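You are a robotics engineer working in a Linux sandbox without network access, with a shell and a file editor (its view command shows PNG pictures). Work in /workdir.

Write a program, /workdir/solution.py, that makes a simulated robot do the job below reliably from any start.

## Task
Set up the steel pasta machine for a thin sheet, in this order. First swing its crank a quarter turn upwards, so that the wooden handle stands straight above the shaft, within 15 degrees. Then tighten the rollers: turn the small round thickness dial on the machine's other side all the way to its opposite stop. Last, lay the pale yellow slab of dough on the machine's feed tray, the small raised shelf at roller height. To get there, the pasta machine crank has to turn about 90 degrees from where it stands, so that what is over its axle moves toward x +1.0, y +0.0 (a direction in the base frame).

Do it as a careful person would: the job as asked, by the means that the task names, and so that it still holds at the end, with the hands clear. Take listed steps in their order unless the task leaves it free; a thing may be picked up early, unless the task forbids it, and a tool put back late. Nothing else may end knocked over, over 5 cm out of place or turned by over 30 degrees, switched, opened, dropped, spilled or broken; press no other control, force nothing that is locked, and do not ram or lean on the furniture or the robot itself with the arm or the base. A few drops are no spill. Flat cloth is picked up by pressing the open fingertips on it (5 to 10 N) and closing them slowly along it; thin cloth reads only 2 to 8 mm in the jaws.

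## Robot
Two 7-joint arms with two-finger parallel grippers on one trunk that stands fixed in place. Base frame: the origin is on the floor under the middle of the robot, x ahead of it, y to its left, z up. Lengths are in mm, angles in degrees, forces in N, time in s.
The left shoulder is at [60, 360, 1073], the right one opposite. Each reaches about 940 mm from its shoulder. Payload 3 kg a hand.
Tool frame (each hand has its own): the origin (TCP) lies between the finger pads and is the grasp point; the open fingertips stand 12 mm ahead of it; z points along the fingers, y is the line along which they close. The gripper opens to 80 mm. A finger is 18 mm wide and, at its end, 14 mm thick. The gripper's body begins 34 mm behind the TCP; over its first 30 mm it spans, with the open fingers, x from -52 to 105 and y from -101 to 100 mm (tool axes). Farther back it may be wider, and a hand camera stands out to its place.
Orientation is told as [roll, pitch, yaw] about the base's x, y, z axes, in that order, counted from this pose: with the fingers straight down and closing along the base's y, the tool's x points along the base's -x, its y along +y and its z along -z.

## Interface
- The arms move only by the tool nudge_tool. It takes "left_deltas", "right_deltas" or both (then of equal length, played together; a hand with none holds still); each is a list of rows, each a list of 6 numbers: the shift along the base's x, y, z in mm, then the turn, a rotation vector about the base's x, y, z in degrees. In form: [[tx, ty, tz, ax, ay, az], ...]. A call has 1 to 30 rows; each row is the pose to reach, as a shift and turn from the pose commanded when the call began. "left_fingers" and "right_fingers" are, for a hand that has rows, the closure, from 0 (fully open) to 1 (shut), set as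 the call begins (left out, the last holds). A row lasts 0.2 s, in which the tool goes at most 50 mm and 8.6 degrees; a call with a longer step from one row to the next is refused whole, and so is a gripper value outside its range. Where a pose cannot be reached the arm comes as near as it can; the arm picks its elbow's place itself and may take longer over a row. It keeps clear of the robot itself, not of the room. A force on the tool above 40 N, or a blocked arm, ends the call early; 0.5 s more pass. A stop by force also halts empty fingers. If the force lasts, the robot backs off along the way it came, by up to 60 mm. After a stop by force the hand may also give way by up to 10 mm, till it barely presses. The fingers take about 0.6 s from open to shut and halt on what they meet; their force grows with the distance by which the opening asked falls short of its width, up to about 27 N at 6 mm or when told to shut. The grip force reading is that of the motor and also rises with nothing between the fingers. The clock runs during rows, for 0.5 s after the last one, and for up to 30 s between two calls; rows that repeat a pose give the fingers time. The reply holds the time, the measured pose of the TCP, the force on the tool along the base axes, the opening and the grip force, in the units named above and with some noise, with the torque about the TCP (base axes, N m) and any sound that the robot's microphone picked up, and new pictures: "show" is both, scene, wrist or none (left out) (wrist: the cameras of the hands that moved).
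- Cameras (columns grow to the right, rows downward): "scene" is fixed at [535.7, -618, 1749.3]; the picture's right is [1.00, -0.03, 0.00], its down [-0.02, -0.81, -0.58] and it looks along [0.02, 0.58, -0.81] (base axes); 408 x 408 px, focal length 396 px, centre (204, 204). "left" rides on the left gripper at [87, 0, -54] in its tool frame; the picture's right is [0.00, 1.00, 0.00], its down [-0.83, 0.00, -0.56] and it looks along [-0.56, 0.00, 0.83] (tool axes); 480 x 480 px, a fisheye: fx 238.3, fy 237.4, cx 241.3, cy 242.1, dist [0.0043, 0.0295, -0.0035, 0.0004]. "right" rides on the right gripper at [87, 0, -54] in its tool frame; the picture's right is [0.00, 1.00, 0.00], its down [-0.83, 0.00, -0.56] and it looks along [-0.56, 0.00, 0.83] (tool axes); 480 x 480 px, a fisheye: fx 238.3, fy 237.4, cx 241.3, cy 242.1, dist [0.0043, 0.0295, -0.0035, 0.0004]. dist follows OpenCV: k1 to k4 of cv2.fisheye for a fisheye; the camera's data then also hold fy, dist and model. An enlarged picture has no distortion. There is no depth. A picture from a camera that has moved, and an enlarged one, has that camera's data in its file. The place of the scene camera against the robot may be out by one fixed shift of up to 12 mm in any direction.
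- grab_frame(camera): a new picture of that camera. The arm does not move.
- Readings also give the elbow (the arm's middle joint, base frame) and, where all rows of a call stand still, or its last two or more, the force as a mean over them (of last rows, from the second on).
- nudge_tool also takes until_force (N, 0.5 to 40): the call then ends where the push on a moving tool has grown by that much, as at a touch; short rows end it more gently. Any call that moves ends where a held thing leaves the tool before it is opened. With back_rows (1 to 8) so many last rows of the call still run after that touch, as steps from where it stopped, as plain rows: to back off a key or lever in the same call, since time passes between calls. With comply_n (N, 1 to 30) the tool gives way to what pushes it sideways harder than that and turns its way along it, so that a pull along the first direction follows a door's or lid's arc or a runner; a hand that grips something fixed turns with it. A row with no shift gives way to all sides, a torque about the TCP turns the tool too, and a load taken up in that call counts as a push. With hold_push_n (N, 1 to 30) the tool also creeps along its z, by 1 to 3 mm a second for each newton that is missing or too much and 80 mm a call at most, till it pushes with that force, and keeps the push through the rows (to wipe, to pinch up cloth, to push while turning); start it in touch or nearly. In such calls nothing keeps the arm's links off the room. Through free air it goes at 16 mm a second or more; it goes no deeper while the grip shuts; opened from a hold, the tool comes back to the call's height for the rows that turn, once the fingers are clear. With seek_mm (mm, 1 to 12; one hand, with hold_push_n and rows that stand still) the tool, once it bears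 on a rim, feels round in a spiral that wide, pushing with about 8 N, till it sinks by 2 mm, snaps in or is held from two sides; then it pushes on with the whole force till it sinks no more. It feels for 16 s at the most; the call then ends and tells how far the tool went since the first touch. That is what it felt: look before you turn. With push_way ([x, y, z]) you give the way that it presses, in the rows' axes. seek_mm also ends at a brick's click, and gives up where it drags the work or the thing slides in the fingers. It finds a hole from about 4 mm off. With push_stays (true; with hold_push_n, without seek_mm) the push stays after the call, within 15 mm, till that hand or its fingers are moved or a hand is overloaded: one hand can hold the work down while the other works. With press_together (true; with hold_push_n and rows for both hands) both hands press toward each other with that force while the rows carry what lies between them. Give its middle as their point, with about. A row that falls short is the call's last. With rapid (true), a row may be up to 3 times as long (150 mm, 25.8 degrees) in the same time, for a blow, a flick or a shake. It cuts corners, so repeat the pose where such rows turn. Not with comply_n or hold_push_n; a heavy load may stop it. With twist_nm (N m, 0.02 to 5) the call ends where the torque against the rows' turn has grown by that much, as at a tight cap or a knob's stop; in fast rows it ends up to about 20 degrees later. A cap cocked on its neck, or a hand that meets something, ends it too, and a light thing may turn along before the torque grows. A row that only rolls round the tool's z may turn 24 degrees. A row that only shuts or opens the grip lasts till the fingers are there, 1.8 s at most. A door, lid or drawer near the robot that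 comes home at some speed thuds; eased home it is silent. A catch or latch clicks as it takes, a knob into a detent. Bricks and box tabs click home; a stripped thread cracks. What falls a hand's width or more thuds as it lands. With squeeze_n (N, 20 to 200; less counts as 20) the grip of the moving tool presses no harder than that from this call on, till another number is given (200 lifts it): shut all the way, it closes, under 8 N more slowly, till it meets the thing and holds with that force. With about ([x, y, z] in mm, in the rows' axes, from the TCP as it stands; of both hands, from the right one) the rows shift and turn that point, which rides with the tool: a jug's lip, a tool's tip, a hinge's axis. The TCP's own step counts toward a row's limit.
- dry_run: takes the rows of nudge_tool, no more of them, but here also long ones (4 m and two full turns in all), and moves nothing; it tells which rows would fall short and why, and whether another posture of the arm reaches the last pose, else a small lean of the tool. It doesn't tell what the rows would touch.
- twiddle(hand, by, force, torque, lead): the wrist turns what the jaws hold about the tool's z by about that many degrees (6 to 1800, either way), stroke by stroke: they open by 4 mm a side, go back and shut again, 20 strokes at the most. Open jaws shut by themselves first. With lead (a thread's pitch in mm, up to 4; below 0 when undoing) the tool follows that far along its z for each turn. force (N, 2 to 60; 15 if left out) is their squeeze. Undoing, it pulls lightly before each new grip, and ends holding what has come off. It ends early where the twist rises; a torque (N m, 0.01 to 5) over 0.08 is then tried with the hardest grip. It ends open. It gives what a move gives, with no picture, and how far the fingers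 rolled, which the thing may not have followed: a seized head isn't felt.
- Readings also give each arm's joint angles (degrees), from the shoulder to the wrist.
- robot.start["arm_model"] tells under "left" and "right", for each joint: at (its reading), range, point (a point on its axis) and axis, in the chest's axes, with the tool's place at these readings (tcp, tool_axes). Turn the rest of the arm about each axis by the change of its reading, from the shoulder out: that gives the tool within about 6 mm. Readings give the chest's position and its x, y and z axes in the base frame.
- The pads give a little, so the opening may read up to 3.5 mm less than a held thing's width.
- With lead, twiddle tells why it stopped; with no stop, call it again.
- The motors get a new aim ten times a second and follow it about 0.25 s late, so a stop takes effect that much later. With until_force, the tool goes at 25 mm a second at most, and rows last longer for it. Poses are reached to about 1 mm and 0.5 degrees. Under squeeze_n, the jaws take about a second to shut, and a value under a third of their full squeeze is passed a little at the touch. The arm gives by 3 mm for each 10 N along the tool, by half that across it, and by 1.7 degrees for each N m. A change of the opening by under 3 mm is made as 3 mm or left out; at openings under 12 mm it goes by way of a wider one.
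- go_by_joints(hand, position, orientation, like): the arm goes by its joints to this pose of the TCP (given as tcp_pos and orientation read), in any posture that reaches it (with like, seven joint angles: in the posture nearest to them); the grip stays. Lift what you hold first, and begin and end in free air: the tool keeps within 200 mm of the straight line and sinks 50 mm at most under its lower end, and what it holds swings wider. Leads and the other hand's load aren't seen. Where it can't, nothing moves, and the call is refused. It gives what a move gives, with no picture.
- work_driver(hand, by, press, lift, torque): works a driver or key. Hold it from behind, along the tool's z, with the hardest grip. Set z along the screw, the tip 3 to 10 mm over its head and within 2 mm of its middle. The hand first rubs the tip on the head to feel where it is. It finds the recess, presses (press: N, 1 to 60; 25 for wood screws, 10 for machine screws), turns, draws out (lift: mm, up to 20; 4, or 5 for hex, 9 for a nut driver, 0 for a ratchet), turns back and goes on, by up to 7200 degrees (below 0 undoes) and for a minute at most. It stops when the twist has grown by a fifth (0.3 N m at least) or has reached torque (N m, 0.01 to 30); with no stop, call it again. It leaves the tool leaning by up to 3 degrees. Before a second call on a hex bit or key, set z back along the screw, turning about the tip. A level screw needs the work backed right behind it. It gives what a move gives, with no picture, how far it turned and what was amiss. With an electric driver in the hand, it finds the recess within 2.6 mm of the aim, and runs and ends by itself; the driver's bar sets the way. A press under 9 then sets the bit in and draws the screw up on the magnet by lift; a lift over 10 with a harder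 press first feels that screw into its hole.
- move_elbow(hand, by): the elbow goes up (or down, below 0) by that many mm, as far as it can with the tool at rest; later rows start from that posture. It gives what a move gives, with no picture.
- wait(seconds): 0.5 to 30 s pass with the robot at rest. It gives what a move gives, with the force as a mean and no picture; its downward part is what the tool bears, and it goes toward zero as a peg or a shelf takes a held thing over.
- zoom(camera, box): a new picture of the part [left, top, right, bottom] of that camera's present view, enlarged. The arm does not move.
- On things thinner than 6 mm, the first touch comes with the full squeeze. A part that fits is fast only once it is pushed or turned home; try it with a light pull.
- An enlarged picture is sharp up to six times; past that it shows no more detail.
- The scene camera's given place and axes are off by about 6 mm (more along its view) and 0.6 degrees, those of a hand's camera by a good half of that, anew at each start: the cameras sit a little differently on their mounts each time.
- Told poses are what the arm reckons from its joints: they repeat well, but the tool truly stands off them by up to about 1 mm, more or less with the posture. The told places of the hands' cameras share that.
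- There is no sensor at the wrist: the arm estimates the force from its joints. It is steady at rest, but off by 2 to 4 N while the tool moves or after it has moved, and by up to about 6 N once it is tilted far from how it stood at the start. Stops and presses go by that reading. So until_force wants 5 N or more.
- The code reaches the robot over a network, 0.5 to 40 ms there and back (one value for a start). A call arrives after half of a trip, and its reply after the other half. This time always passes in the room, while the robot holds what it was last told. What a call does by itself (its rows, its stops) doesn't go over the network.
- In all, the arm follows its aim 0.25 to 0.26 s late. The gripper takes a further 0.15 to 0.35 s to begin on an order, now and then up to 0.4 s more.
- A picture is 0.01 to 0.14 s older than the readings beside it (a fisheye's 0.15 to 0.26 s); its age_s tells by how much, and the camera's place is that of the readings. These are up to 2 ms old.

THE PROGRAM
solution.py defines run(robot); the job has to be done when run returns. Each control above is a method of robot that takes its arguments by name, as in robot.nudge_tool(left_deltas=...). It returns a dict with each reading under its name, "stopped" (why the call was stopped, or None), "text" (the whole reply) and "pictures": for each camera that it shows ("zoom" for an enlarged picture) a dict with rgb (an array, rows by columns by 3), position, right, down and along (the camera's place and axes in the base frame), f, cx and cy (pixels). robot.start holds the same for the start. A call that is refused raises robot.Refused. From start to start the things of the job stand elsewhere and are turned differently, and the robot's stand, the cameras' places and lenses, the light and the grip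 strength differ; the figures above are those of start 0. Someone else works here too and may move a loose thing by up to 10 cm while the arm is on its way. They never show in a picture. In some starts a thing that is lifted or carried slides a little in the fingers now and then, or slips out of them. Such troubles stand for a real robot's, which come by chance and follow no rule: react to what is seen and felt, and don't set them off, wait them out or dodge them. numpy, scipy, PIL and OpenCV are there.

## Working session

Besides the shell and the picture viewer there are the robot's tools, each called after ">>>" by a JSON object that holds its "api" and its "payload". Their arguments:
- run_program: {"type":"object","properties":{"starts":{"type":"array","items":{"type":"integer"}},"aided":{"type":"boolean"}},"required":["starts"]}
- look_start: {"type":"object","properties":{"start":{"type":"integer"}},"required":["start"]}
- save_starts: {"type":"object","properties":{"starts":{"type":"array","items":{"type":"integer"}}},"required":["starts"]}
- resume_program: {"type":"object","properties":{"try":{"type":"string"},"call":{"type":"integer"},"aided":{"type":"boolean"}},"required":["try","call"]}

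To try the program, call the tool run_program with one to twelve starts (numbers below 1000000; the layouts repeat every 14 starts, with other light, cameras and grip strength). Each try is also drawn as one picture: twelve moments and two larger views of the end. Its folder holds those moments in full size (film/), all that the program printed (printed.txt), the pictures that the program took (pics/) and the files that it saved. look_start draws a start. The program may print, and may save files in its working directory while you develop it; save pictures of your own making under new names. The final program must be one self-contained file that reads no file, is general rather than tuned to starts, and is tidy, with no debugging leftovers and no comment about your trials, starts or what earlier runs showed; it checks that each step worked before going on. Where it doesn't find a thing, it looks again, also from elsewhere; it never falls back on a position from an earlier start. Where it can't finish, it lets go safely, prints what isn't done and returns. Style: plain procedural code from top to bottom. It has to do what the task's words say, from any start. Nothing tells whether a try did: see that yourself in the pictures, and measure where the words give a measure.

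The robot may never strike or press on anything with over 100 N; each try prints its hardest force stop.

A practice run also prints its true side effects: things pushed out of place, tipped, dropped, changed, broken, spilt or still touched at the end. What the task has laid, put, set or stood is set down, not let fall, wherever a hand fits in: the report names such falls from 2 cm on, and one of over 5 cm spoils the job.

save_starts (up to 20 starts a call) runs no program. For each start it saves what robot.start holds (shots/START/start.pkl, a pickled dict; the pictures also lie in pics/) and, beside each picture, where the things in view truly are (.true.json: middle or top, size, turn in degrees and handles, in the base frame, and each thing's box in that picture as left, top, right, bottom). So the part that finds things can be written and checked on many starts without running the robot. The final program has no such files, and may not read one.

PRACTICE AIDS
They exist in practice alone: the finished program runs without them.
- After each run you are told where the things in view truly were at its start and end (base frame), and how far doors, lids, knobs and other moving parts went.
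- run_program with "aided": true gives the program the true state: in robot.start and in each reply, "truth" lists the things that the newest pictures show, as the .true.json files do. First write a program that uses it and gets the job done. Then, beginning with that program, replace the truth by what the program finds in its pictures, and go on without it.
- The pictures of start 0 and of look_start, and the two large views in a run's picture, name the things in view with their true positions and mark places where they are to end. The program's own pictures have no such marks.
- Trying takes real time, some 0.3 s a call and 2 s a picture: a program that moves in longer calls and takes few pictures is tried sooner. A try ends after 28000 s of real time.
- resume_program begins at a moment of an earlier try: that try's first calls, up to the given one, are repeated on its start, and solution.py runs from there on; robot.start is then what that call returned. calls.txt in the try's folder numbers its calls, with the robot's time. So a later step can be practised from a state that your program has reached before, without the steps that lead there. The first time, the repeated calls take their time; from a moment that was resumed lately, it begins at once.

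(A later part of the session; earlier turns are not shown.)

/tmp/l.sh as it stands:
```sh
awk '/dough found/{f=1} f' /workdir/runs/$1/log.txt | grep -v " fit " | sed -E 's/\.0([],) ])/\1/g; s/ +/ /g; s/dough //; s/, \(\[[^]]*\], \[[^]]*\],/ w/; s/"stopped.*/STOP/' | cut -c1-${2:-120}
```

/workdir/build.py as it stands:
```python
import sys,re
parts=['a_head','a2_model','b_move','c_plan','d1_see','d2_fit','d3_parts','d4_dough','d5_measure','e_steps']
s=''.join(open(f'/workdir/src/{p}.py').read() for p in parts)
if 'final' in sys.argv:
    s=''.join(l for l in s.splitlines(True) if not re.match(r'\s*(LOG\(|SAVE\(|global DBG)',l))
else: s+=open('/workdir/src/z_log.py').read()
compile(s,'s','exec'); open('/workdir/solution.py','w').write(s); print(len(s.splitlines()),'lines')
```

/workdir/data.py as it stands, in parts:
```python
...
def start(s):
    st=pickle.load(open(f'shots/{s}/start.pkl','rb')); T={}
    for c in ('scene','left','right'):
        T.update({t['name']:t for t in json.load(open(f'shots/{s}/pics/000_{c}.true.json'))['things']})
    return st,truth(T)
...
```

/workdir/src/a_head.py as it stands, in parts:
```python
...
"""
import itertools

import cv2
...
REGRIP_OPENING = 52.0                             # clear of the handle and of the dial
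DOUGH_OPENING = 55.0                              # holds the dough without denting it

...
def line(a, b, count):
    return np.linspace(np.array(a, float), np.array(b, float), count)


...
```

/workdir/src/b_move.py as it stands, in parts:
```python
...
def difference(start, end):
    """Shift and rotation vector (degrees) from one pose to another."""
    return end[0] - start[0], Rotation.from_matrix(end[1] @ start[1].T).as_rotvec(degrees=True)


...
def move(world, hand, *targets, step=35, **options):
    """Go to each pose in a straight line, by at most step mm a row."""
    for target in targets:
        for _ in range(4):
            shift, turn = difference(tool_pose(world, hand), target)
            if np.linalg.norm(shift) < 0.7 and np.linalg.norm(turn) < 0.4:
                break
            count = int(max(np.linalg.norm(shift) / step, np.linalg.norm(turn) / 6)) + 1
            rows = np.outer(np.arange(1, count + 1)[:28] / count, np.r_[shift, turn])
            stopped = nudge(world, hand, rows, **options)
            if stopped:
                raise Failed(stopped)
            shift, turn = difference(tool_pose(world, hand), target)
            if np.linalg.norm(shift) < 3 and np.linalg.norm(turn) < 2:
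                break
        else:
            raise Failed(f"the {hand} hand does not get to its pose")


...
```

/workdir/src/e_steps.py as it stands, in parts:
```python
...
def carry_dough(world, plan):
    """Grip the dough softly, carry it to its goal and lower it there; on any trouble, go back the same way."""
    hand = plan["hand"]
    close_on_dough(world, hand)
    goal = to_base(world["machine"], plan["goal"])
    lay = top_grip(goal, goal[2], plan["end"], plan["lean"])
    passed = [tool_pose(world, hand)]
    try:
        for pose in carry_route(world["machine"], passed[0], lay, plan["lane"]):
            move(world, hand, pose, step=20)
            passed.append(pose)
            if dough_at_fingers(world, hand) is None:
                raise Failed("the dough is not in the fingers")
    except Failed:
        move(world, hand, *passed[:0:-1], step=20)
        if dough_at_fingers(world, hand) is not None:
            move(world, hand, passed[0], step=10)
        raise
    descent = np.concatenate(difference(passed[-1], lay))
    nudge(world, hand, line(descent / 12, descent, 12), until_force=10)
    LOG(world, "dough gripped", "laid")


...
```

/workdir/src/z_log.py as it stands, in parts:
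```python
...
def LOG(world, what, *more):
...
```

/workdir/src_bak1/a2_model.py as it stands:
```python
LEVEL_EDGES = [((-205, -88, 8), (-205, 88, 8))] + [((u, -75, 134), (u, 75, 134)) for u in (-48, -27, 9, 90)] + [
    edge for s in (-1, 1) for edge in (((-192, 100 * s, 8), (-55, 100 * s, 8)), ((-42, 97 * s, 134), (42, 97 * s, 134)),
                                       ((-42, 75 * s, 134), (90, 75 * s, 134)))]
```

```bash
cd /workdir && bash /tmp/l.sh 030_start56 150; echo; bash /tmp/l.sh 030_start61 150; tail -12 runs/030_start56/calls.txt; echo; bash /tmp/l.sh 030_start60 150 | tail -22
```

```text
177.1 found [ 679. -403. 883. -0.] [ 689.9 -399.2 882.6 184.3] [0.62 0.58] # ([685, -400, 899], 180, 0)
177.1 plan right -18 4 0 45 -112 20 # 
183.1 [ 689.2 -400.6 882.4 180.3] [0.66 0.64] # ([685, -400, 899], 180, 0)
185 [ 691. -400.6 884.1 181.9] [0.67 0.69] # ([685, -400, 899], 180, 0)
186.6 [ 690.5 -401. 884.7 180. ] [0.72 0.74] # ([685, -400, 899], 180, 0)
191.7 touch 4.9 # ('' w 79.9, 0.1, STOP
191.7 at fingers [ 5.2 1.4 -4.3 8.4] [0.72 0.81] # ([685, -400, 899], 180, 0)
197.6 gripped [55.4, 55.4, 55.4, 55.4] # (([685, -400, 899], 180, 0) w 55.4, 1.1, None))

224.3 found [ 333. -621. 885. -45.] [ 344.6 -628.3 884.1 137.9] [0.66 0.59] # ([342, -625, 899], 135, 0)
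224.3 plan right 0 -42 0 45 -112 2 # 
231 [ 344.3 -627.9 884. 136.2] [0.69 0.64] # ([342, -625, 899], 135, 0)
232.9 [ 343.4 -627.4 886.3 135.2] [0.71 0.69] # ([342, -625, 899], 135, 0)
234.7 [ 343.7 -628.4 886.7 136.1] [0.74 0.74] # ([342, -625, 899], 135, 0)
240 touch 3.4 # ('' w 80, 0.1, STOP
240 at fingers [ -0.1 0.7 -0.3 138.3] [0.74 0.78] # ([342, -625, 899], 135, 0)
245.6 gripped [55, 55, 55, 55] # (([342, -625, 899], 135, 0) w 55, 1.6, None))
246.8 at fingers [ 2. -3.1 -3.7 135. ] [0.74 0.77] # ([341, -626, 934], 135, 0)
249.7 at fingers [ 0.2 -2.1 -3.7 138.4] [0.74 0.78] # ([440, -455, 934], 135, 0)
257.4 at fingers None [0.74 0.34] # ([507, -388, 896], 135, 0)
263.1 at fingers None [0.74 0.37] # ([507, -388, 896], 135, 0)
279.8 found [ 501. -384. 885. -45.] [ 509. -388.9 884.8 137.6] [0.58 0.73] # ([507, -388, 896], 135, 0)
279.8 plan right -10 -42 0 45 -112 4 # 
285.8 [ 509.6 -389.3 885.3 139.6] [0.6 0.77] # ([507, -388, 896], 135, 0)
287.7 [ 508.7 -389.4 885.3 139.4] [0.61 0.8 ] # ([507, -388, 896], 135, 0)
289.4 [ 508.8 -389.8 886.6 137.4] [0.65 0.84] # ([507, -388, 896], 135, 0)
295.3 touch 0.4 # ('' w 79.8, 0.2, STOP
295.3 at fingers [ 3.7 -3.9 -2.9 322.3] [0.65 0.79] # ([507, -388, 896], 135, 0)
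300.8 gripped [54.2, 54.2, 54.2, 54.2] # (([507, -388, 896], 135, 0) w 54.2, 1.8, None))
301.9 at fingers [ 2.8 -4.1 -4.1 135.6] [0.65 0.83] # ([507, -388, 931], 135, 0)
303.4 at fingers [ 2.8 -4. -4.5 136.3] [0.65 0.84] # ([541, -354, 931], 135, 0)
305 at fingers [ 4.1 -5.7 -5. 135.1] [0.65 0.83] # ([574, -321, 931], 135, 0)
307.1 at fingers [ 4.4 -6.3 -6.1 136.6] [0.65 0.84] # ([575, -321, 1050], 135, 0)
309.8 at fingers [ 3.1 -2.8 -3. 138.6] [0.65 0.85] # ([688, -434, 1050], 135, 0)
313.7 at fingers [ 5.6 4.8 -3.3 223.2] [0.65 0.81] # ([689, -436, 1050], -138, 1)
317 gripped laid # (([689, -436, 1050], -138, 1) w 54.2, 1.5, None))
320.9 [ 691.9 -436.3 1011.2 224.8] [0.63 0.75] # ([689, -436, 1020], -138, 0)
331.9 crank 88 0.69 # 85.5
99 191.7 s grab_frame
100 194.3 s nudge_tool
101 195.4 s nudge_tool
102 196.5 s nudge_tool
103 197.6 s nudge_tool
104 198.7 s nudge_tool
105 200.8 s nudge_tool
106 203.1 s nudge_tool
107 204.8 s nudge_tool
108 206.7 s nudge_tool
109 208.6 s nudge_tool
110 210.3 s nudge_tool

204.1 at fingers [ 3.6 0.3 -2.5 187.8] [0.79 0.85] # ([579, -132, 934], 179, 0)
207 at fingers [ 9.1 -1.9 -3.3 2.6] [0.79 0.86] # ([580, 58, 933], 180, 0)
209.1 at fingers [ 0.5 -1.7 -3.9 175.9] [0.79 0.84] # ([580, 58, 1049], 178, 1)
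216.8 at fingers None [0.79 0.49] # ([654, 58, 1008], 178, 0)
226.9 at fingers None [0.79 0.46] # ([571, 31, 896], 21, 180)
245.1 found [565. 21. 886. -0.] [569.6 30. 889.6 10.6] [0.75 0.84] # ([571, 31, 896], 21, 180)
245.1 plan left -10 11 0 -90 -135 12 # 
251.6 [569.3 29.6 889.8 10. ] [0.65 0.87] # ([571, 31, 896], 21, 180)
253.5 [568.3 29.9 890.1 12. ] [0.75 0.89] # ([571, 31, 896], 21, 180)
255.2 [568.2 29.8 888.5 12.1] [0.62 0.87] # ([571, 31, 896], 21, 180)
261.8 touch -1.5 # ('' w 79.6, 0.1, STOP
261.8 at fingers [ 1.1 2.9 -2. 22.7] [0.62 0.74] # ([571, 31, 896], 21, 180)
267.3 gripped [55, 55, 55, 55] # (([571, 31, 896], 21, 180) w 55, 0.9, None))
268.4 at fingers [ 4. 3. 0. 31.5] [0.62 0.8 ] # ([571, 30, 931], 21, 180)
269.5 at fingers [ 7.1 0.8 -2.2 15.7] [0.62 0.8 ] # ([567, 45, 932], 21, 180)
270.6 at fingers [ 6.7 1.5 -2.5 21. ] [0.62 0.83] # ([567, 60, 932], 21, 180)
272.8 at fingers [ 6.1 -0.7 -2.5 10.1] [0.62 0.83] # ([566, 60, 1051], 21, 180)
275.7 at fingers [ 5.7 0.7 -1.6 18.7] [0.62 0.83] # ([751, 59, 1050], 21, 180)
280 at fingers [ 0.5 -7.9 -2.2 278.3] [0.62 0.83] # ([748, 56, 1051], -80, 179)
283.3 gripped laid # (([748, 56, 1051], -80, 179) w 55, 1.1, None))
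287.1 [ 748.1 56.2 1012.4 272.9] [0.52 0.79] # ([748, 56, 1020], -80, 180)
299 crank 90 0.78 # 88.30000000000001
```

```bash
cd /workdir && python3 build.py
```

```text
1024 lines
```

>>> {"api": "run_program", "payload": {"starts": [56], "aided": true}}

```text
start 56: the program ran to its end; ended at 247 s after 139 calls; force stops 0; side effects: none; picture: runs/031_start56/film.png
truly, at the start (base frame, mm): pasta machine crank middle [717.0, -64.0, 980.0], turned to 90.0 degrees (shut 0.0, open 360.0); pasta machine thickness dial middle [762.0, -5.0, 980.0], turned to 180.0 degrees (shut 0.0, open 180.0); slab of pasta dough middle [685.0, -400.0, 899.0], turned 180.0 degrees; pasta machine feed tray top [797.0, -20.0, 1012.0], turned -90.0 degrees; radicchio leaf middle [705.0, 327.0, 892.0], turned 30.0 degrees; radicchio leaf middle [630.0, 370.0, 892.0], turned -90.0 degrees; pasta machine middle [693.0, -20.0, 952.0], turned -90.0 degrees; salad plate middle [680.0, 370.0, 889.0], turned 180.0 degrees; radicchio leaf middle [705.0, 413.0, 892.0], turned 150.0 degrees; plastic board middle [685.0, -400.0, 885.0], turned -180.0 degrees; salad spinner crank middle [1040.0, 291.0, 1065.0], turned to 0.0 degrees (shut 0.0, open 360.0)
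truly, at the end (base frame, mm): pasta machine crank middle [738.0, -63.0, 1000.0], turned to 179.2 degrees (shut 0.0, open 360.0); pasta machine thickness dial middle [766.0, -5.0, 980.0], turned to 0.0 degrees (shut 0.0, open 180.0); slab of pasta dough middle [799.0, -20.0, 1020.0], turned -148.0 degrees; pasta machine feed tray top [799.0, -20.0, 1012.0], turned -90.0 degrees; radicchio leaf middle [630.0, 370.0, 892.0], turned -90.0 degrees
truly, parts that move: pasta machine crank turns from 0 (shut) to 360 (open) degrees: 90 at the start, 90 to 179.2 on the way, 179.2 at the end; pasta machine thickness dial turns from 0 (shut) to 180 (open) degrees: 180 at the start, -0 to 180 on the way, 0 at the end; salad spinner crank turns from 0 (shut) to 360 (open) degrees: 0 at the start, 0 to 0 on the way, 0 at the end; bench tool unit top drawer slides from 0 (shut) to 560 (open) mm: 0 at the start, 0 to 0 on the way, 0 at the end; baking chest crown caps drawer slides from 0 (shut) to 115 (open) mm: 0 at the start, 0 to 0 on the way, 0 at the end; salad spinner lid turns from 0 (shut) to 100 (open) degrees: -0 at the start, -0 to -0 on the way, -0 at the end; salad spinner basket turns from 0 (shut) to 360 (open) degrees: 0 at the start, 0 to 0 on the way, 0 at the end; bench tool unit middle drawer slides from 0 (shut) to 560 (open) mm: 0 at the start, 0 to 0 on the way, 0 at the end
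Could not lay the dough on the tray this time: stopped in row 3 (right hand): the held thing left the tool; the commanded pose is now the measured one
```

```bash
cd /workdir && bash /tmp/l.sh 031_start56 150
```

```text
181.4 found [ 682. -405. 883. 0.] [ 688.3 -401. 882.6 183.7] [0.64 0.59] # ([685, -400, 899], 180, 0)
181.4 plan right -18 4 0 45 -112 20 # 
187.3 [ 688.9 -401.3 883.6 179.9] [0.64 0.65] # ([685, -400, 899], 180, 0)
189.1 [ 689.1 -401. 886.4 179.8] [0.68 0.7 ] # ([685, -400, 899], 180, 0)
190.8 [ 689.5 -400.7 886.8 183.4] [0.73 0.74] # ([685, -400, 899], 180, 0)
196.3 touch 2.9 # ('' w 79.9, 0.1, STOP
196.3 at fingers [ 7.3 0.1 -4.6 7.1] [0.73 0.82] # ([685, -400, 899], -180, 0)
202.2 gripped [55.4, 55.4, 55.4, 55.4] # (([685, -400, 899], -180, 0) w 55.4, 1, None))
203.3 at fingers [11.8 0.1 -5.6 4.8] [0.73 0.79] # ([684, -401, 934], 180, 0)
206.2 at fingers [13.6 -1.6 -6.5 -2. ] [0.73 0.8 ] # ([637, -210, 934], 180, 0)
209 at fingers [12.5 -0.7 -5.4 5.8] [0.73 0.83] # ([636, -19, 934], 180, 0)
211.1 at fingers [ 8. 2.8 -5. 25.3] [0.73 0.82] # ([636, -19, 1049], 180, 0)
213.7 at fingers [ 7.9 0.8 -8.5 20.7] [0.73 0.75] # ([797, -20, 1042], 179, 0)
215.9 at fingers None [0.73 0.58] # ([799, -21, 1043], -140, 0)
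235.9 found [ 797. -22. 1009. 0.] [ 797.6 -20.4 1010.6 34.3] [0.52 0.72] # ([799, -20, 1020], -148, 0)
240 crank 90 0.74 # 89.19999999999999
```

```bash
cd /workdir && grep -n -A3 "DOUGH_SHAPE =" src/a2_model.py; grep -n -i "dough" src/a2_model.py; for d in runs/0*; do [ -f $d/log.txt ] && grep "dough gripped" $d/log.txt | grep -v laid | sed -E 's/.*\], ([0-9.]+), ([0-9.-]+), .*/\1 \2/' | sed "s#^#$d #"; done | awk '{print $2,$3,$1}' | sort -n | awk '{printf "%s/%s/%s  ", $1,$2,substr($3,6)} END{print ""}'; ls runs/031_start56
```

```text
47:DOUGH_SHAPE = np.array([np.c_[size * DOUGH_RIM, [z] * len(DOUGH_RIM)]
48-                        for z, size in ((2, 0.93), (8, 1), (13, 0.93), (16, 0.6))])
3:# ---------------------------------------------------------------- shapes of the machine and the dough
43:# The dough's outline, from its radius every 15 degrees, and that outline at four heights.
44:DOUGH_RADII = (42.7, 42.3, 42.5, 36.0, 31.0, 29.0, 28.6, 30.2, 33.3, 37.0, 38.8, 40.2,
46:DOUGH_RIM = np.array([radius * rot("z", 15 * k - 3)[:2, 0] for k, radius in enumerate(DOUGH_RADII)])
47:DOUGH_SHAPE = np.array([np.c_[size * DOUGH_RIM, [z] * len(DOUGH_RIM)]
53.3/3.0/015_start11  53.7/1.8/019_start21  53.8/1.4/030_start58  53.8/2.1/030_start58  54.0/1.6/013_start3  54.0/1.8/028_start3  54.2/1.2/028_start109  54.2/1.8/015_start13  54.2/1.8/030_start61  54.3/2.7/019_start15  54.4/2.2/028_start11  54.4/2.6/029_start46  54.5/1.6/029_start42  54.8/1.9/030_start57  54.9/1.0/029_start47  54.9/2.1/015_start10  55.0/0.9/028_start20  55.0/0.9/030_start60  55.0/1.0/029_start49  55.0/1.6/030_start61  55.1/1.0/029_start46  55.1/1.4/029_start46  55.1/1.8/015_start6  55.2/0.7/029_start47  55.2/1.0/029_start43  55.2/1.0/029_start49  55.2/1.2/029_start42  55.2/1.2/029_start43  55.2/1.5/019_start19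  55.2/1.5/029_start44  55.3/1.3/030_start63  55.4/1.0/031_start56  55.4/1.1/028_start28  55.4/1.1/030_start56  55.4/1.3/030_start57  55.4/1.3/030_start60  55.4/1.4/028_start29  55.4/1.6/019_start16  55.5/1.1/029_start44  55.5/1.3/019_start17  55.5/1.4/029_start46  55.5/1.5/029_start44  55.5/1.5/029_start46  55.5/1.6/029_start46  55.5/1.6/030_start63  55.5/1.9/029_start46  55.6/1.2/013_start3  55.6/1.4/015_start12  55.8/0.7/019_start18  55.8/1.7/015_start11  56.0/1.5/019_start23  56.0/1.7/015_start8  56.1/1.7/019_start14  
calls.txt
film
film.png
log.pkl
log.txt
pics
printed.txt
solution.py
```

```bash
cd /workdir && for d in runs/02[1-7]_*; do echo "== $d $(wc -l < $d/solution.py)"; cut -c1-200 $d/printed.txt | head -14; done; tail -25 runs/027_start109/solution.py | cut -c1-200; grep -n "" runs/031_start56/calls.txt | sed -n 92,112p; grep -rl -i "dent" runs/*/*.txt | head
```

```text
== runs/021_start109 8
start 194.4 [630.7, -310.4, 908.4] 56.0 1.2 [1.6, 0.8, -2.2] None [([630.0, -310.0, 899.0], -180.0, 0)] 
0 195.2 [630.7, -310.4, 908.4] 56.0 1.4 [1.7, 0.7, -2.1] None [([630.0, -310.0, 899.0], -180.0, 0)] 
0 196.0 [630.7, -310.4, 908.4] 56.0 1.4 [1.7, 0.7, -2.2] None [([630.0, -310.0, 899.0], -180.0, 0)] 
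0 196.8 [630.7, -310.4, 908.4] 56.0 0.9 [1.7, 0.7, -2.1] None [([630.0, -310.0, 899.0], -180.0, 0)] 
4 197.6 [630.6, -310.2, 911.5] 56.0 0.9 [0.7, 0.5, -3.2] None [([630.0, -310.0, 903.0], -180.0, 0)] 
4 198.4 [630.7, -310.1, 915.5] 56.0 1.1 [1.3, 1.0, -2.8] None [([630.0, -310.0, 906.0], -180.0, 0)] 
6 199.2 [630.6, -310.2, 921.8] 56.0 1.4 [1.4, -0.6, -1.9] None [([630.0, -310.0, 913.0], -180.0, 0)] 
10 200.0 [630.5, -310.2, 932.5] 55.6 0.0 [0.1, 0.2, -2.2] None [([630.0, -310.0, 899.0], -179.0, 0)] 
20 200.7 [630.5, -310.3, 952.1] 55.6 0.2 [2.1, 0.7, -1.1] None [([630.0, -310.0, 899.0], -179.0, 0)] 
== runs/022_start109 10
close 188.9 908.0 53.4 2.4 stopped in row 4 (right hand): the held thing left the  [([630.0, -310.0, 899.0], 0)] 
still 193.5 908.0 53.6 2.1 None [([630.0, -310.0, 899.0], 0)] 
0 194.3 908.0 53.4 1.8 None [([630.0, -310.0, 899.0], 0)] 
4 195.1 911.8 53.4 2.2 None [([630.0, -310.0, 903.0], 0)] 
4 195.9 916.1 53.4 2.7 None [([630.0, -310.0, 907.0], 0)] 
6 196.7 921.7 53.4 2.2 None [([630.0, -310.0, 913.0], 0)] 
10 197.5 931.7 53.4 2.1 None [([630.0, -310.0, 923.0], 0)] 
10 198.3 941.2 53.4 2.1 None [([630.0, -310.0, 933.0], 0)] 
0 199.1 941.5 53.4 1.8 None [([630.0, -310.0, 933.0], 0)] 
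0 199.9 941.5 53.4 2.2 None [([630.0, -310.0, 933.0], 0)] 
0 200.7 941.5 53.4 2.4 None [([630.0, -310.0, 933.0], 0)] 
== runs/023_start109 10
10 196.9 917.8 56.0 1.1 None [(909.0, 0)] 
wait 205.5 917.7 56.0 1.3 None [(909.0, 0)] 
3 206.7 921.3 56.0 0.9 None [(912.0, 0)] 
3 207.9 924.1 56.0 0.5 None [(915.0, 0)] 
3 209.1 927.2 56.0 1.2 None [(918.0, 0)] 
3 210.3 930.1 56.0 1.0 None [(921.0, 0)] 
3 211.5 933.6 56.0 1.3 None [(924.0, 0)] 
3 212.7 936.1 55.4 0.0 None [(899.0, 0)] 
3 213.9 939.4 55.6 0.0 None [(899.0, 0)] 
3 215.1 941.5 55.6 0.1 None [(899.0, 0)] 
20 219.7 962.2 55.6 0.1 None [(899.0, 0)] 
30 220.5 992.0 55.6 0.1 None [(899.0, 0)] 
== runs/024_start109 10
up 196.7 [630.6, -310.1, 917.0] 56.0 1.1 None [([630.0, -309.0, 908.0], 0)]
20 199.7 [630.6, -310.0, 916.7] 56.0 1.1 None [([630.0, -309.0, 908.0], 0)]
45 202.7 [630.6, -310.5, 916.8] 55.6 0.0 None [([583.0, -311.0, 899.0], 0)]
90 205.7 [630.8, -310.5, 916.3] 55.6 0.1 None [([536.0, -314.0, 899.0], 0)]
45 208.9 [630.1, -310.8, 917.0] 55.6 0.1 None [([536.0, -314.0, 899.0], 0)]
90 212.0 [630.5, -310.6, 917.4] 55.6 0.1 None [([536.0, -314.0, 899.0], 0)]
== runs/025_start109 17
52.5 52.2/0.1! 52.8/2.3 52.8/2.0 52.8/2.2 52.8/2.3 52.8/1.7 [630.0, -310.0, 908.0] 52.8/1.9 [630.0, -310.0, 909.0] 52.8/2.0 [629.0, -310.0, 908.0]
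52.5 52.8/2.4 52.8/2.3 52.8/2.2 52.8/2.7 52.8/1.9 52.8/2.5 [630.0, -310.0, 908.0] 52.8/2.2 [630.0, -310.0, 907.0] 52.0/0.0! [616.0, -313.0, 899.0] LOST
== runs/026_start109 18
[630.5, -310.5, 905.7] [1.4, 0.9, -1.6] [1.3, 1.1, -2.3]
54 53.4/2.0! 53.4/2.3 53.4/1.9 53.4/2.2 53.4/2.2 53.4/1.8 [630.0, -310.0, 908.0] 53.4/2.5 [631.0, -310.0, 908.0] 53.4/2.7 [630.0, -310.0, 908.0]
54.5 48.2/9.3! 54.8/2.5 54.6/1.4 54.6/1.4 54.6/1.3 54.6/1.4 [631.0, -310.0, 908.0] 54.6/1.2 [630.0, -310.0, 908.0] 54.6/1.2 [631.0, -309.0, 908.0]
55 54.6/1.3! 54.6/1.7 54.6/1.3 54.6/1.1 54.6/1.2 54.6/1.2 [630.0, -310.0, 908.0] 54.6/1.1 [631.0, -310.0, 908.0] 54.6/1.9 [631.0, -310.0, 907.0]
55.5 55.6/0.7! 55.6/0.7 55.6/1.1 55.6/1.2 55.6/0.6 55.6/1.1 [631.0, -310.0, 908.0] 55.6/0.9 [631.0, -310.0, 908.0] 55.6/1.0 [631.0, -310.0, 908.0]
55.5 48.8/7.5! 55.8/1.8 55.6/1.1 55.6/1.3 55.6/1.2 55.6/1.1 [631.0, -310.0, 908.0] 55.6/0.6 [632.0, -310.0, 909.0] 55.6/1.3 [631.0, -310.0, 908.0]
56 55.4/1.8! 55.4/1.3 55.4/1.1 55.4/1.4 55.4/1.7 55.4/0.8 [631.0, -310.0, 908.0] 55.4/1.0 [631.0, -310.0, 908.0] 55.4/0.6 [631.0, -311.0, 908.0]
== runs/027_start109 18
[630.5, -310.5, 905.6] [0.9, 1.2, 0.5] [1.3, 1.1, -2.3]
53.5 53.6/2.1 53.6/2.3 53.6/2.5 53.6/2.5! 53.6/1.9 53.6/2.1 [630.0, -310.0, 908.0]
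53.5 53.4/2.1! 53.4/2.4 53.4/1.6 53.4/2.2 53.4/2.4 53.4/2.4 [631.0, -309.0, 908.0]
53 53.4/2.5 53.4/2.6 53.4/2.8 53.4/2.7 53.4/2.6 53.4/2.1 [631.0, -309.0, 908.0]
53 53.6/2.4 53.6/1.7 53.6/2.1 53.6/2.4 53.6/1.9 53.6/1.9 [630.0, -309.0, 909.0]
53 53.4/2.1 53.4/2.1 53.4/2.2 53.4/1.7 53.4/2.3 53.4/2.3 [630.0, -309.0, 907.0]
53 53.4/2.3 53.4/2.5 53.4/2.6 53.4/2.2 53.4/1.7 53.4/2.0 [631.0, -309.0, 908.0]
WIDTHS=(53.5,53.5,53,53,53,53)
def run(robot):
    h=min(('left','right'),key=lambda h:robot.start[h+'_tcp_pos'][2]); D=h+'_deltas'; F=h+'_fingers'
    def f(r): return '%.1f/%.1f%s'%(r[h+'_gripper_width'],r[h+'_grip_force'],'!' if r['stopped'] else '')
    def z():
        return [t['centre'] for t in robot.grab_frame(camera=h)['truth'] if 'dough' in t['name']][0]
    r=robot.nudge_tool(**{D:[[0,0,-1,0,0,0],[0,0,-2.6,0,0,0],[0,0,-2.6,0,0,0]]}); print(r[h+"_tcp_pos"],r[h+"_ft_force"],robot.start[h+"_ft_force"])
    for w in WIDTHS:
        out=[f(robot.nudge_tool(**{D:[[0]*6]*6,F:1-w/80},squeeze_n=20))]
        for k in range(5): out.append(f(robot.nudge_tool(**{D:[[0]*6]})))
        robot.nudge_tool(**{D:[[0,0,k+1,0,0,0] for k in range(9)]}); p=z(); out.append(p)
        for a in ():
            r=robot.nudge_tool(**{D:[[-a*(k%2),0,0,0,0,0] for k in (1,1,0,0,1,0,1,0,1,1,0,0)]},rapid=a>45); out+=[f(r),z()]
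            if out[-1][2]<p[2]-6: print(w,*out,'LOST'); return
        print(w,*out)
        robot.nudge_tool(**{D:[[0,0,-k-1,0,0,0] for k in range(9)]})
        robot.nudge_tool(**{D:[[0]*6]*6,F:0})
    robot.nudge_tool(**{D:[[0,0,40,0,0,0]]})
92:92 178.7 s grab_frame
93:93 181.4 s nudge_tool
94:94 185.4 s nudge_tool
95:95 187.3 s nudge_tool
96:96 187.3 s grab_frame
97:97 189.1 s nudge_tool
98:98 189.2 s grab_frame
99:99 190.8 s nudge_tool
100:100 190.8 s grab_frame
101:101 193.4 s nudge_tool
102:102 196.3 s nudge_tool
103:103 196.3 s grab_frame
104:104 198.9 s nudge_tool
105:105 200.0 s nudge_tool
106:106 201.1 s nudge_tool
107:107 202.2 s nudge_tool
108:108 203.3 s nudge_tool
109:109 203.3 s grab_frame
110:110 206.2 s nudge_tool
111:111 206.2 s grab_frame
112:112 209.0 s nudge_tool
```

```bash
cd /workdir && cat > solution.py <<'E'
import time
def run(robot):
    h=min(('left','right'),key=lambda h:robot.start[h+'_tcp_pos'][2]); D=h+'_deltas'; F=h+'_fingers'
    def f(r): return '%.1f/%.0f%s'%(r[h+'_gripper_width'],r[h+'_grip_force'],'!' if r['stopped'] else '')
    r=robot.dry_run(**{D:[[0]*6]}); has=h+'_gripper_width' in r; print(has, list(r)[:30])
    for w,sq in [(55,20),(55,20),(53.5,20),(53.5,20),(53.5,20),(55,200),(55,200),(53.5,200),(53.5,200),(53.5,200)]:
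        r=robot.nudge_tool(**{D:[[0]*6],F:1-w/80},squeeze_n=sq); t=r['t']; out=[f(r)]
        for k in range(8):
            if has: time.sleep(0.15); r=robot.dry_run(**{D:[[0]*6]})
            else: r=robot.wait(seconds=0.5)
            out.append(f(r))
        print(w,sq,*out,round(r['t']-t,1))
        robot.nudge_tool(**{D:[[0]*6]*6,F:0})
    robot.nudge_tool(**{D:[[0,0,40,0,0,0]]})
E
```

```text
(no output)
```

>>> {"api": "resume_program", "payload": {"try": "031_start56", "call": 103, "aided": true}}

```text
start 56: the program ran to its end; ended at 313 s after 102 calls; force stops 0; side effects: none; picture: runs/032_start56/film.png
truly, at the start (base frame, mm): pasta machine crank middle [717.0, -64.0, 980.0], turned to 90.0 degrees (shut 0.0, open 360.0); pasta machine thickness dial middle [762.0, -5.0, 980.0], turned to 180.0 degrees (shut 0.0, open 180.0); slab of pasta dough middle [685.0, -400.0, 899.0], turned 180.0 degrees; pasta machine feed tray top [797.0, -20.0, 1012.0], turned -90.0 degrees; radicchio leaf middle [705.0, 327.0, 892.0], turned 30.0 degrees; radicchio leaf middle [630.0, 370.0, 892.0], turned -90.0 degrees; pasta machine middle [693.0, -20.0, 952.0], turned -90.0 degrees; salad plate middle [680.0, 370.0, 889.0], turned 180.0 degrees; radicchio leaf middle [705.0, 413.0, 892.0], turned 150.0 degrees; plastic board middle [685.0, -400.0, 885.0], turned -180.0 degrees; salad spinner crank middle [1040.0, 291.0, 1065.0], turned to 0.0 degrees (shut 0.0, open 360.0)
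truly, at the end (base frame, mm): pasta machine crank middle [738.0, -63.0, 1000.0], turned to 179.2 degrees (shut 0.0, open 360.0); pasta machine thickness dial middle [766.0, -5.0, 980.0], turned to 0.0 degrees (shut 0.0, open 180.0); slab of pasta dough middle [686.0, -400.0, 899.0], turned 178.0 degrees; pasta machine feed tray top [799.0, -20.0, 1012.0], turned -90.0 degrees; plastic board middle [685.0, -400.0, 885.0], turned 180.0 degrees; weighing bowl middle [917.0, -410.0, 911.0], turned 180.0 degrees; jug of coffee beans middle [862.0, -613.0, 925.0], turned -90.0 degrees; jug of rice middle [917.0, -217.0, 930.0], turned 90.0 degrees; pasta machine middle [694.0, -19.0, 952.0], turned -90.0 degrees; walnut middle [874.0, -739.0, 900.0], turned 60.0 degrees; walnut middle [838.0, -760.0, 900.0], turned 180.0 degrees; nut dish middle [862.0, -760.0, 894.0], turned 180.0 degrees; walnut middle [874.0, -781.0, 900.0], turned -60.0 degrees; radicchio leaf middle [630.0, 370.0, 892.0], turned -90.0 degrees
truly, parts that move: pasta machine crank turns from 0 (shut) to 360 (open) degrees: 90 at the start, 90 to 179.2 on the way, 179.2 at the end; pasta machine thickness dial turns from 0 (shut) to 180 (open) degrees: 180 at the start, -0 to 180 on the way, 0 at the end; salad spinner crank turns from 0 (shut) to 360 (open) degrees: 0 at the start, 0 to 0 on the way, 0 at the end; salad spinner lid turns from 0 (shut) to 100 (open) degrees: -0 at the start, -0 to -0 on the way, -0 at the end; salad spinner basket turns from 0 (shut) to 360 (open) degrees: 0 at the start, 0 to 0 on the way, 0 at the end
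False ['stopped', 'text', 'every row is in reach', 'truth', 'pictures']
55 20 55.8/2 55.4/1 55.4/1 55.6/2 55.4/1 55.4/2 55.4/1 55.4/1 55.4/2 8.0
55 20 49.3/9! 55.1/1 55.4/1 55.4/2 55.4/1 55.4/1 55.4/1 55.4/1 55.4/1 8.0
53.5 20 52.6/3! 52.4/3 52.4/3 52.4/3 52.4/3 52.4/3 52.4/2 52.4/3 52.4/3 8.0
53.5 20 48.6/11! 54.2/2 54.0/2 54.0/1 54.0/1 54.0/1 54.0/2 54.0/2 54.0/1 8.0
53.5 20 51.8/3! 55.3/1 53.8/0 54.2/2 54.2/2 54.2/1 54.2/2 54.2/2 54.2/1 8.1
55 200 55.6/1 55.4/1 55.4/1 55.4/1 55.4/1 55.4/1 55.4/0 55.4/1 55.4/1 8.0
55 200 55.6/2 55.4/1 55.4/1 55.4/1 55.4/1 55.4/1 55.4/1 55.4/1 55.4/1 8.0
53.5 200 48.1/10! 54.0/1 53.6/0 53.8/1 53.5/0 54.2/2 54.2/1 54.2/1 54.2/2 8.1
53.5 200 47.9/10! 54.0/2 53.8/2 53.8/1 53.8/1 53.8/2 53.8/1 53.8/1 53.8/2 8.0
53.5 200 52.4/3! 52.0/3 52.0/3 52.0/2 52.0/3 52.0/2 52.0/2 52.0/3 52.0/2 8.1
```

```bash
cd /workdir && cat > solution.py <<'E'
def run(robot):
    h=min(('left','right'),key=lambda h:robot.start[h+'_tcp_pos'][2]); D=h+'_deltas'; F=h+'_fingers'
    def f(r): return '%.1f/%.0f%s'%(r[h+'_gripper_width'],r[h+'_grip_force'],'!' if r['stopped'] else '')
    for w,sq in [(51,20),(51,20),(51,20)]:
        r=robot.nudge_tool(**{D:[[0]*6],F:1-w/80},squeeze_n=sq); t=r['t']; out=[f(r)]
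        for k in range(5):
            out.append(f(robot.wait(seconds=0.5)))
        print(w,sq,*out)
        robot.nudge_tool(**{D:[[0]*6]*6,F:0})
    robot.nudge_tool(**{D:[[0,0,40,0,0,0]]})
E
```

```text
(no output)
```

>>> {"api": "resume_program", "payload": {"try": "031_start56", "call": 103}}

```text
start 56: the program ran to its end; ended at 224 s after 22 calls; force stops 0; side effects: none; picture: runs/033_start56/film.png
truly, at the start (base frame, mm): pasta machine crank middle [717.0, -64.0, 980.0], turned to 90.0 degrees (shut 0.0, open 360.0); pasta machine thickness dial middle [762.0, -5.0, 980.0], turned to 180.0 degrees (shut 0.0, open 180.0); slab of pasta dough middle [685.0, -400.0, 899.0], turned 180.0 degrees; pasta machine feed tray top [797.0, -20.0, 1012.0], turned -90.0 degrees; radicchio leaf middle [705.0, 327.0, 892.0], turned 30.0 degrees; radicchio leaf middle [630.0, 370.0, 892.0], turned -90.0 degrees; pasta machine middle [693.0, -20.0, 952.0], turned -90.0 degrees; salad plate middle [680.0, 370.0, 889.0], turned 180.0 degrees; radicchio leaf middle [705.0, 413.0, 892.0], turned 150.0 degrees; plastic board middle [685.0, -400.0, 885.0], turned -180.0 degrees; salad spinner crank middle [1040.0, 291.0, 1065.0], turned to 0.0 degrees (shut 0.0, open 360.0)
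truly, at the end (base frame, mm): pasta machine crank middle [738.0, -63.0, 1000.0], turned to 179.2 degrees (shut 0.0, open 360.0); pasta machine thickness dial middle [766.0, -5.0, 980.0], turned to 0.0 degrees (shut 0.0, open 180.0); slab of pasta dough middle [685.0, -401.0, 899.0], turned 178.0 degrees; pasta machine feed tray top [799.0, -20.0, 1012.0], turned -90.0 degrees; plastic board middle [685.0, -400.0, 885.0], turned -180.0 degrees; weighing bowl middle [917.0, -410.0, 911.0], turned 180.0 degrees; bench tool unit top drawer middle [827.0, -430.0, 724.0], slid to 0.0 (shut 0.0, open 560.0); jug of coffee beans middle [862.0, -613.0, 925.0], turned -90.0 degrees; jug of rice middle [917.0, -217.0, 930.0], turned 90.0 degrees; pasta machine middle [694.0, -19.0, 952.0], turned -90.0 degrees; walnut middle [874.0, -739.0, 900.0], turned 60.0 degrees; walnut middle [838.0, -760.0, 900.0], turned 180.0 degrees; nut dish middle [862.0, -760.0, 894.0], turned 180.0 degrees; walnut middle [874.0, -781.0, 900.0], turned -60.0 degrees; radicchio leaf middle [630.0, 370.0, 892.0], turned -90.0 degrees
truly, parts that move: pasta machine crank turns from 0 (shut) to 360 (open) degrees: 90 at the start, 90 to 179.2 on the way, 179.2 at the end; pasta machine thickness dial turns from 0 (shut) to 180 (open) degrees: 180 at the start, 0 to 180 on the way, 0 at the end; salad spinner crank turns from 0 (shut) to 360 (open) degrees: 0 at the start, 0 to 0 on the way, 0 at the end; bench tool unit top drawer slides from 0 (shut) to 560 (open) mm: 0 at the start, 0 to 0 on the way, 0 at the end; bench tool unit middle drawer slides from 0 (shut) to 560 (open) mm: 0 at the start, 0 to 0 on the way, 0 at the end
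51 20 50.0/5! 50.0/4 50.0/5 50.0/5 50.0/5 50.0/5
51 20 46.6/11! 51.5/3 51.3/2 51.3/2 51.3/3 51.3/2
51 20 46.3/11! 51.5/7 50.9/0 51.7/2 51.7/1 51.7/2
```

```bash
cd /workdir && python3 - <<'E'
p='src/a_head.py'; s=open(p).read()
s=s.replace("DOUGH_OPENING = 55.0 ","DOUGH_OPENING = 53.0 ").replace("import itertools\n","import contextlib\nimport itertools\n")
open(p,'w').write(s)
p='src/b_move.py'; s=open(p).read()
s=s.replace('''    """Go to each pose in a straight line, by at most step mm a row."""
    for target in targets:
        for _ in range(4):''','''    """Go to each pose in a straight line, by at most step mm a row.

    A soft grip can read as lost while it still holds, so that stop is passed over and left to the camera.
    """
    for target in targets:
        for _ in range(5):''')
s=s.replace("            if stopped:\n","            if stopped and \"left the tool\" not in stopped:\n")
open(p,'w').write(s)
p='src/e_steps.py'; s=open(p).read()
s=s.replace('''    descent = np.concatenate(difference(passed[-1], lay))
    nudge(world, hand, line(descent / 12, descent, 12), until_force=10)
''','''    with contextlib.suppress(Failed):    # a touch ends the descent
        move(world, hand, lay, step=2.5, until_force=10)
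''')
open(p,'w').write(s)
p='src/z_log.py'; s=open(p).read()
s+='''

_nudge=nudge
def nudge(world,hand,rows,**o):
    r=_nudge(world,hand,rows,**o)
    if r and 'left the tool' in r: LOG(world,'LEFT',len(rows),list(o))
    return r
'''
open(p,'w').write(s)
E
python3 build.py
```

```text
1035 lines
```

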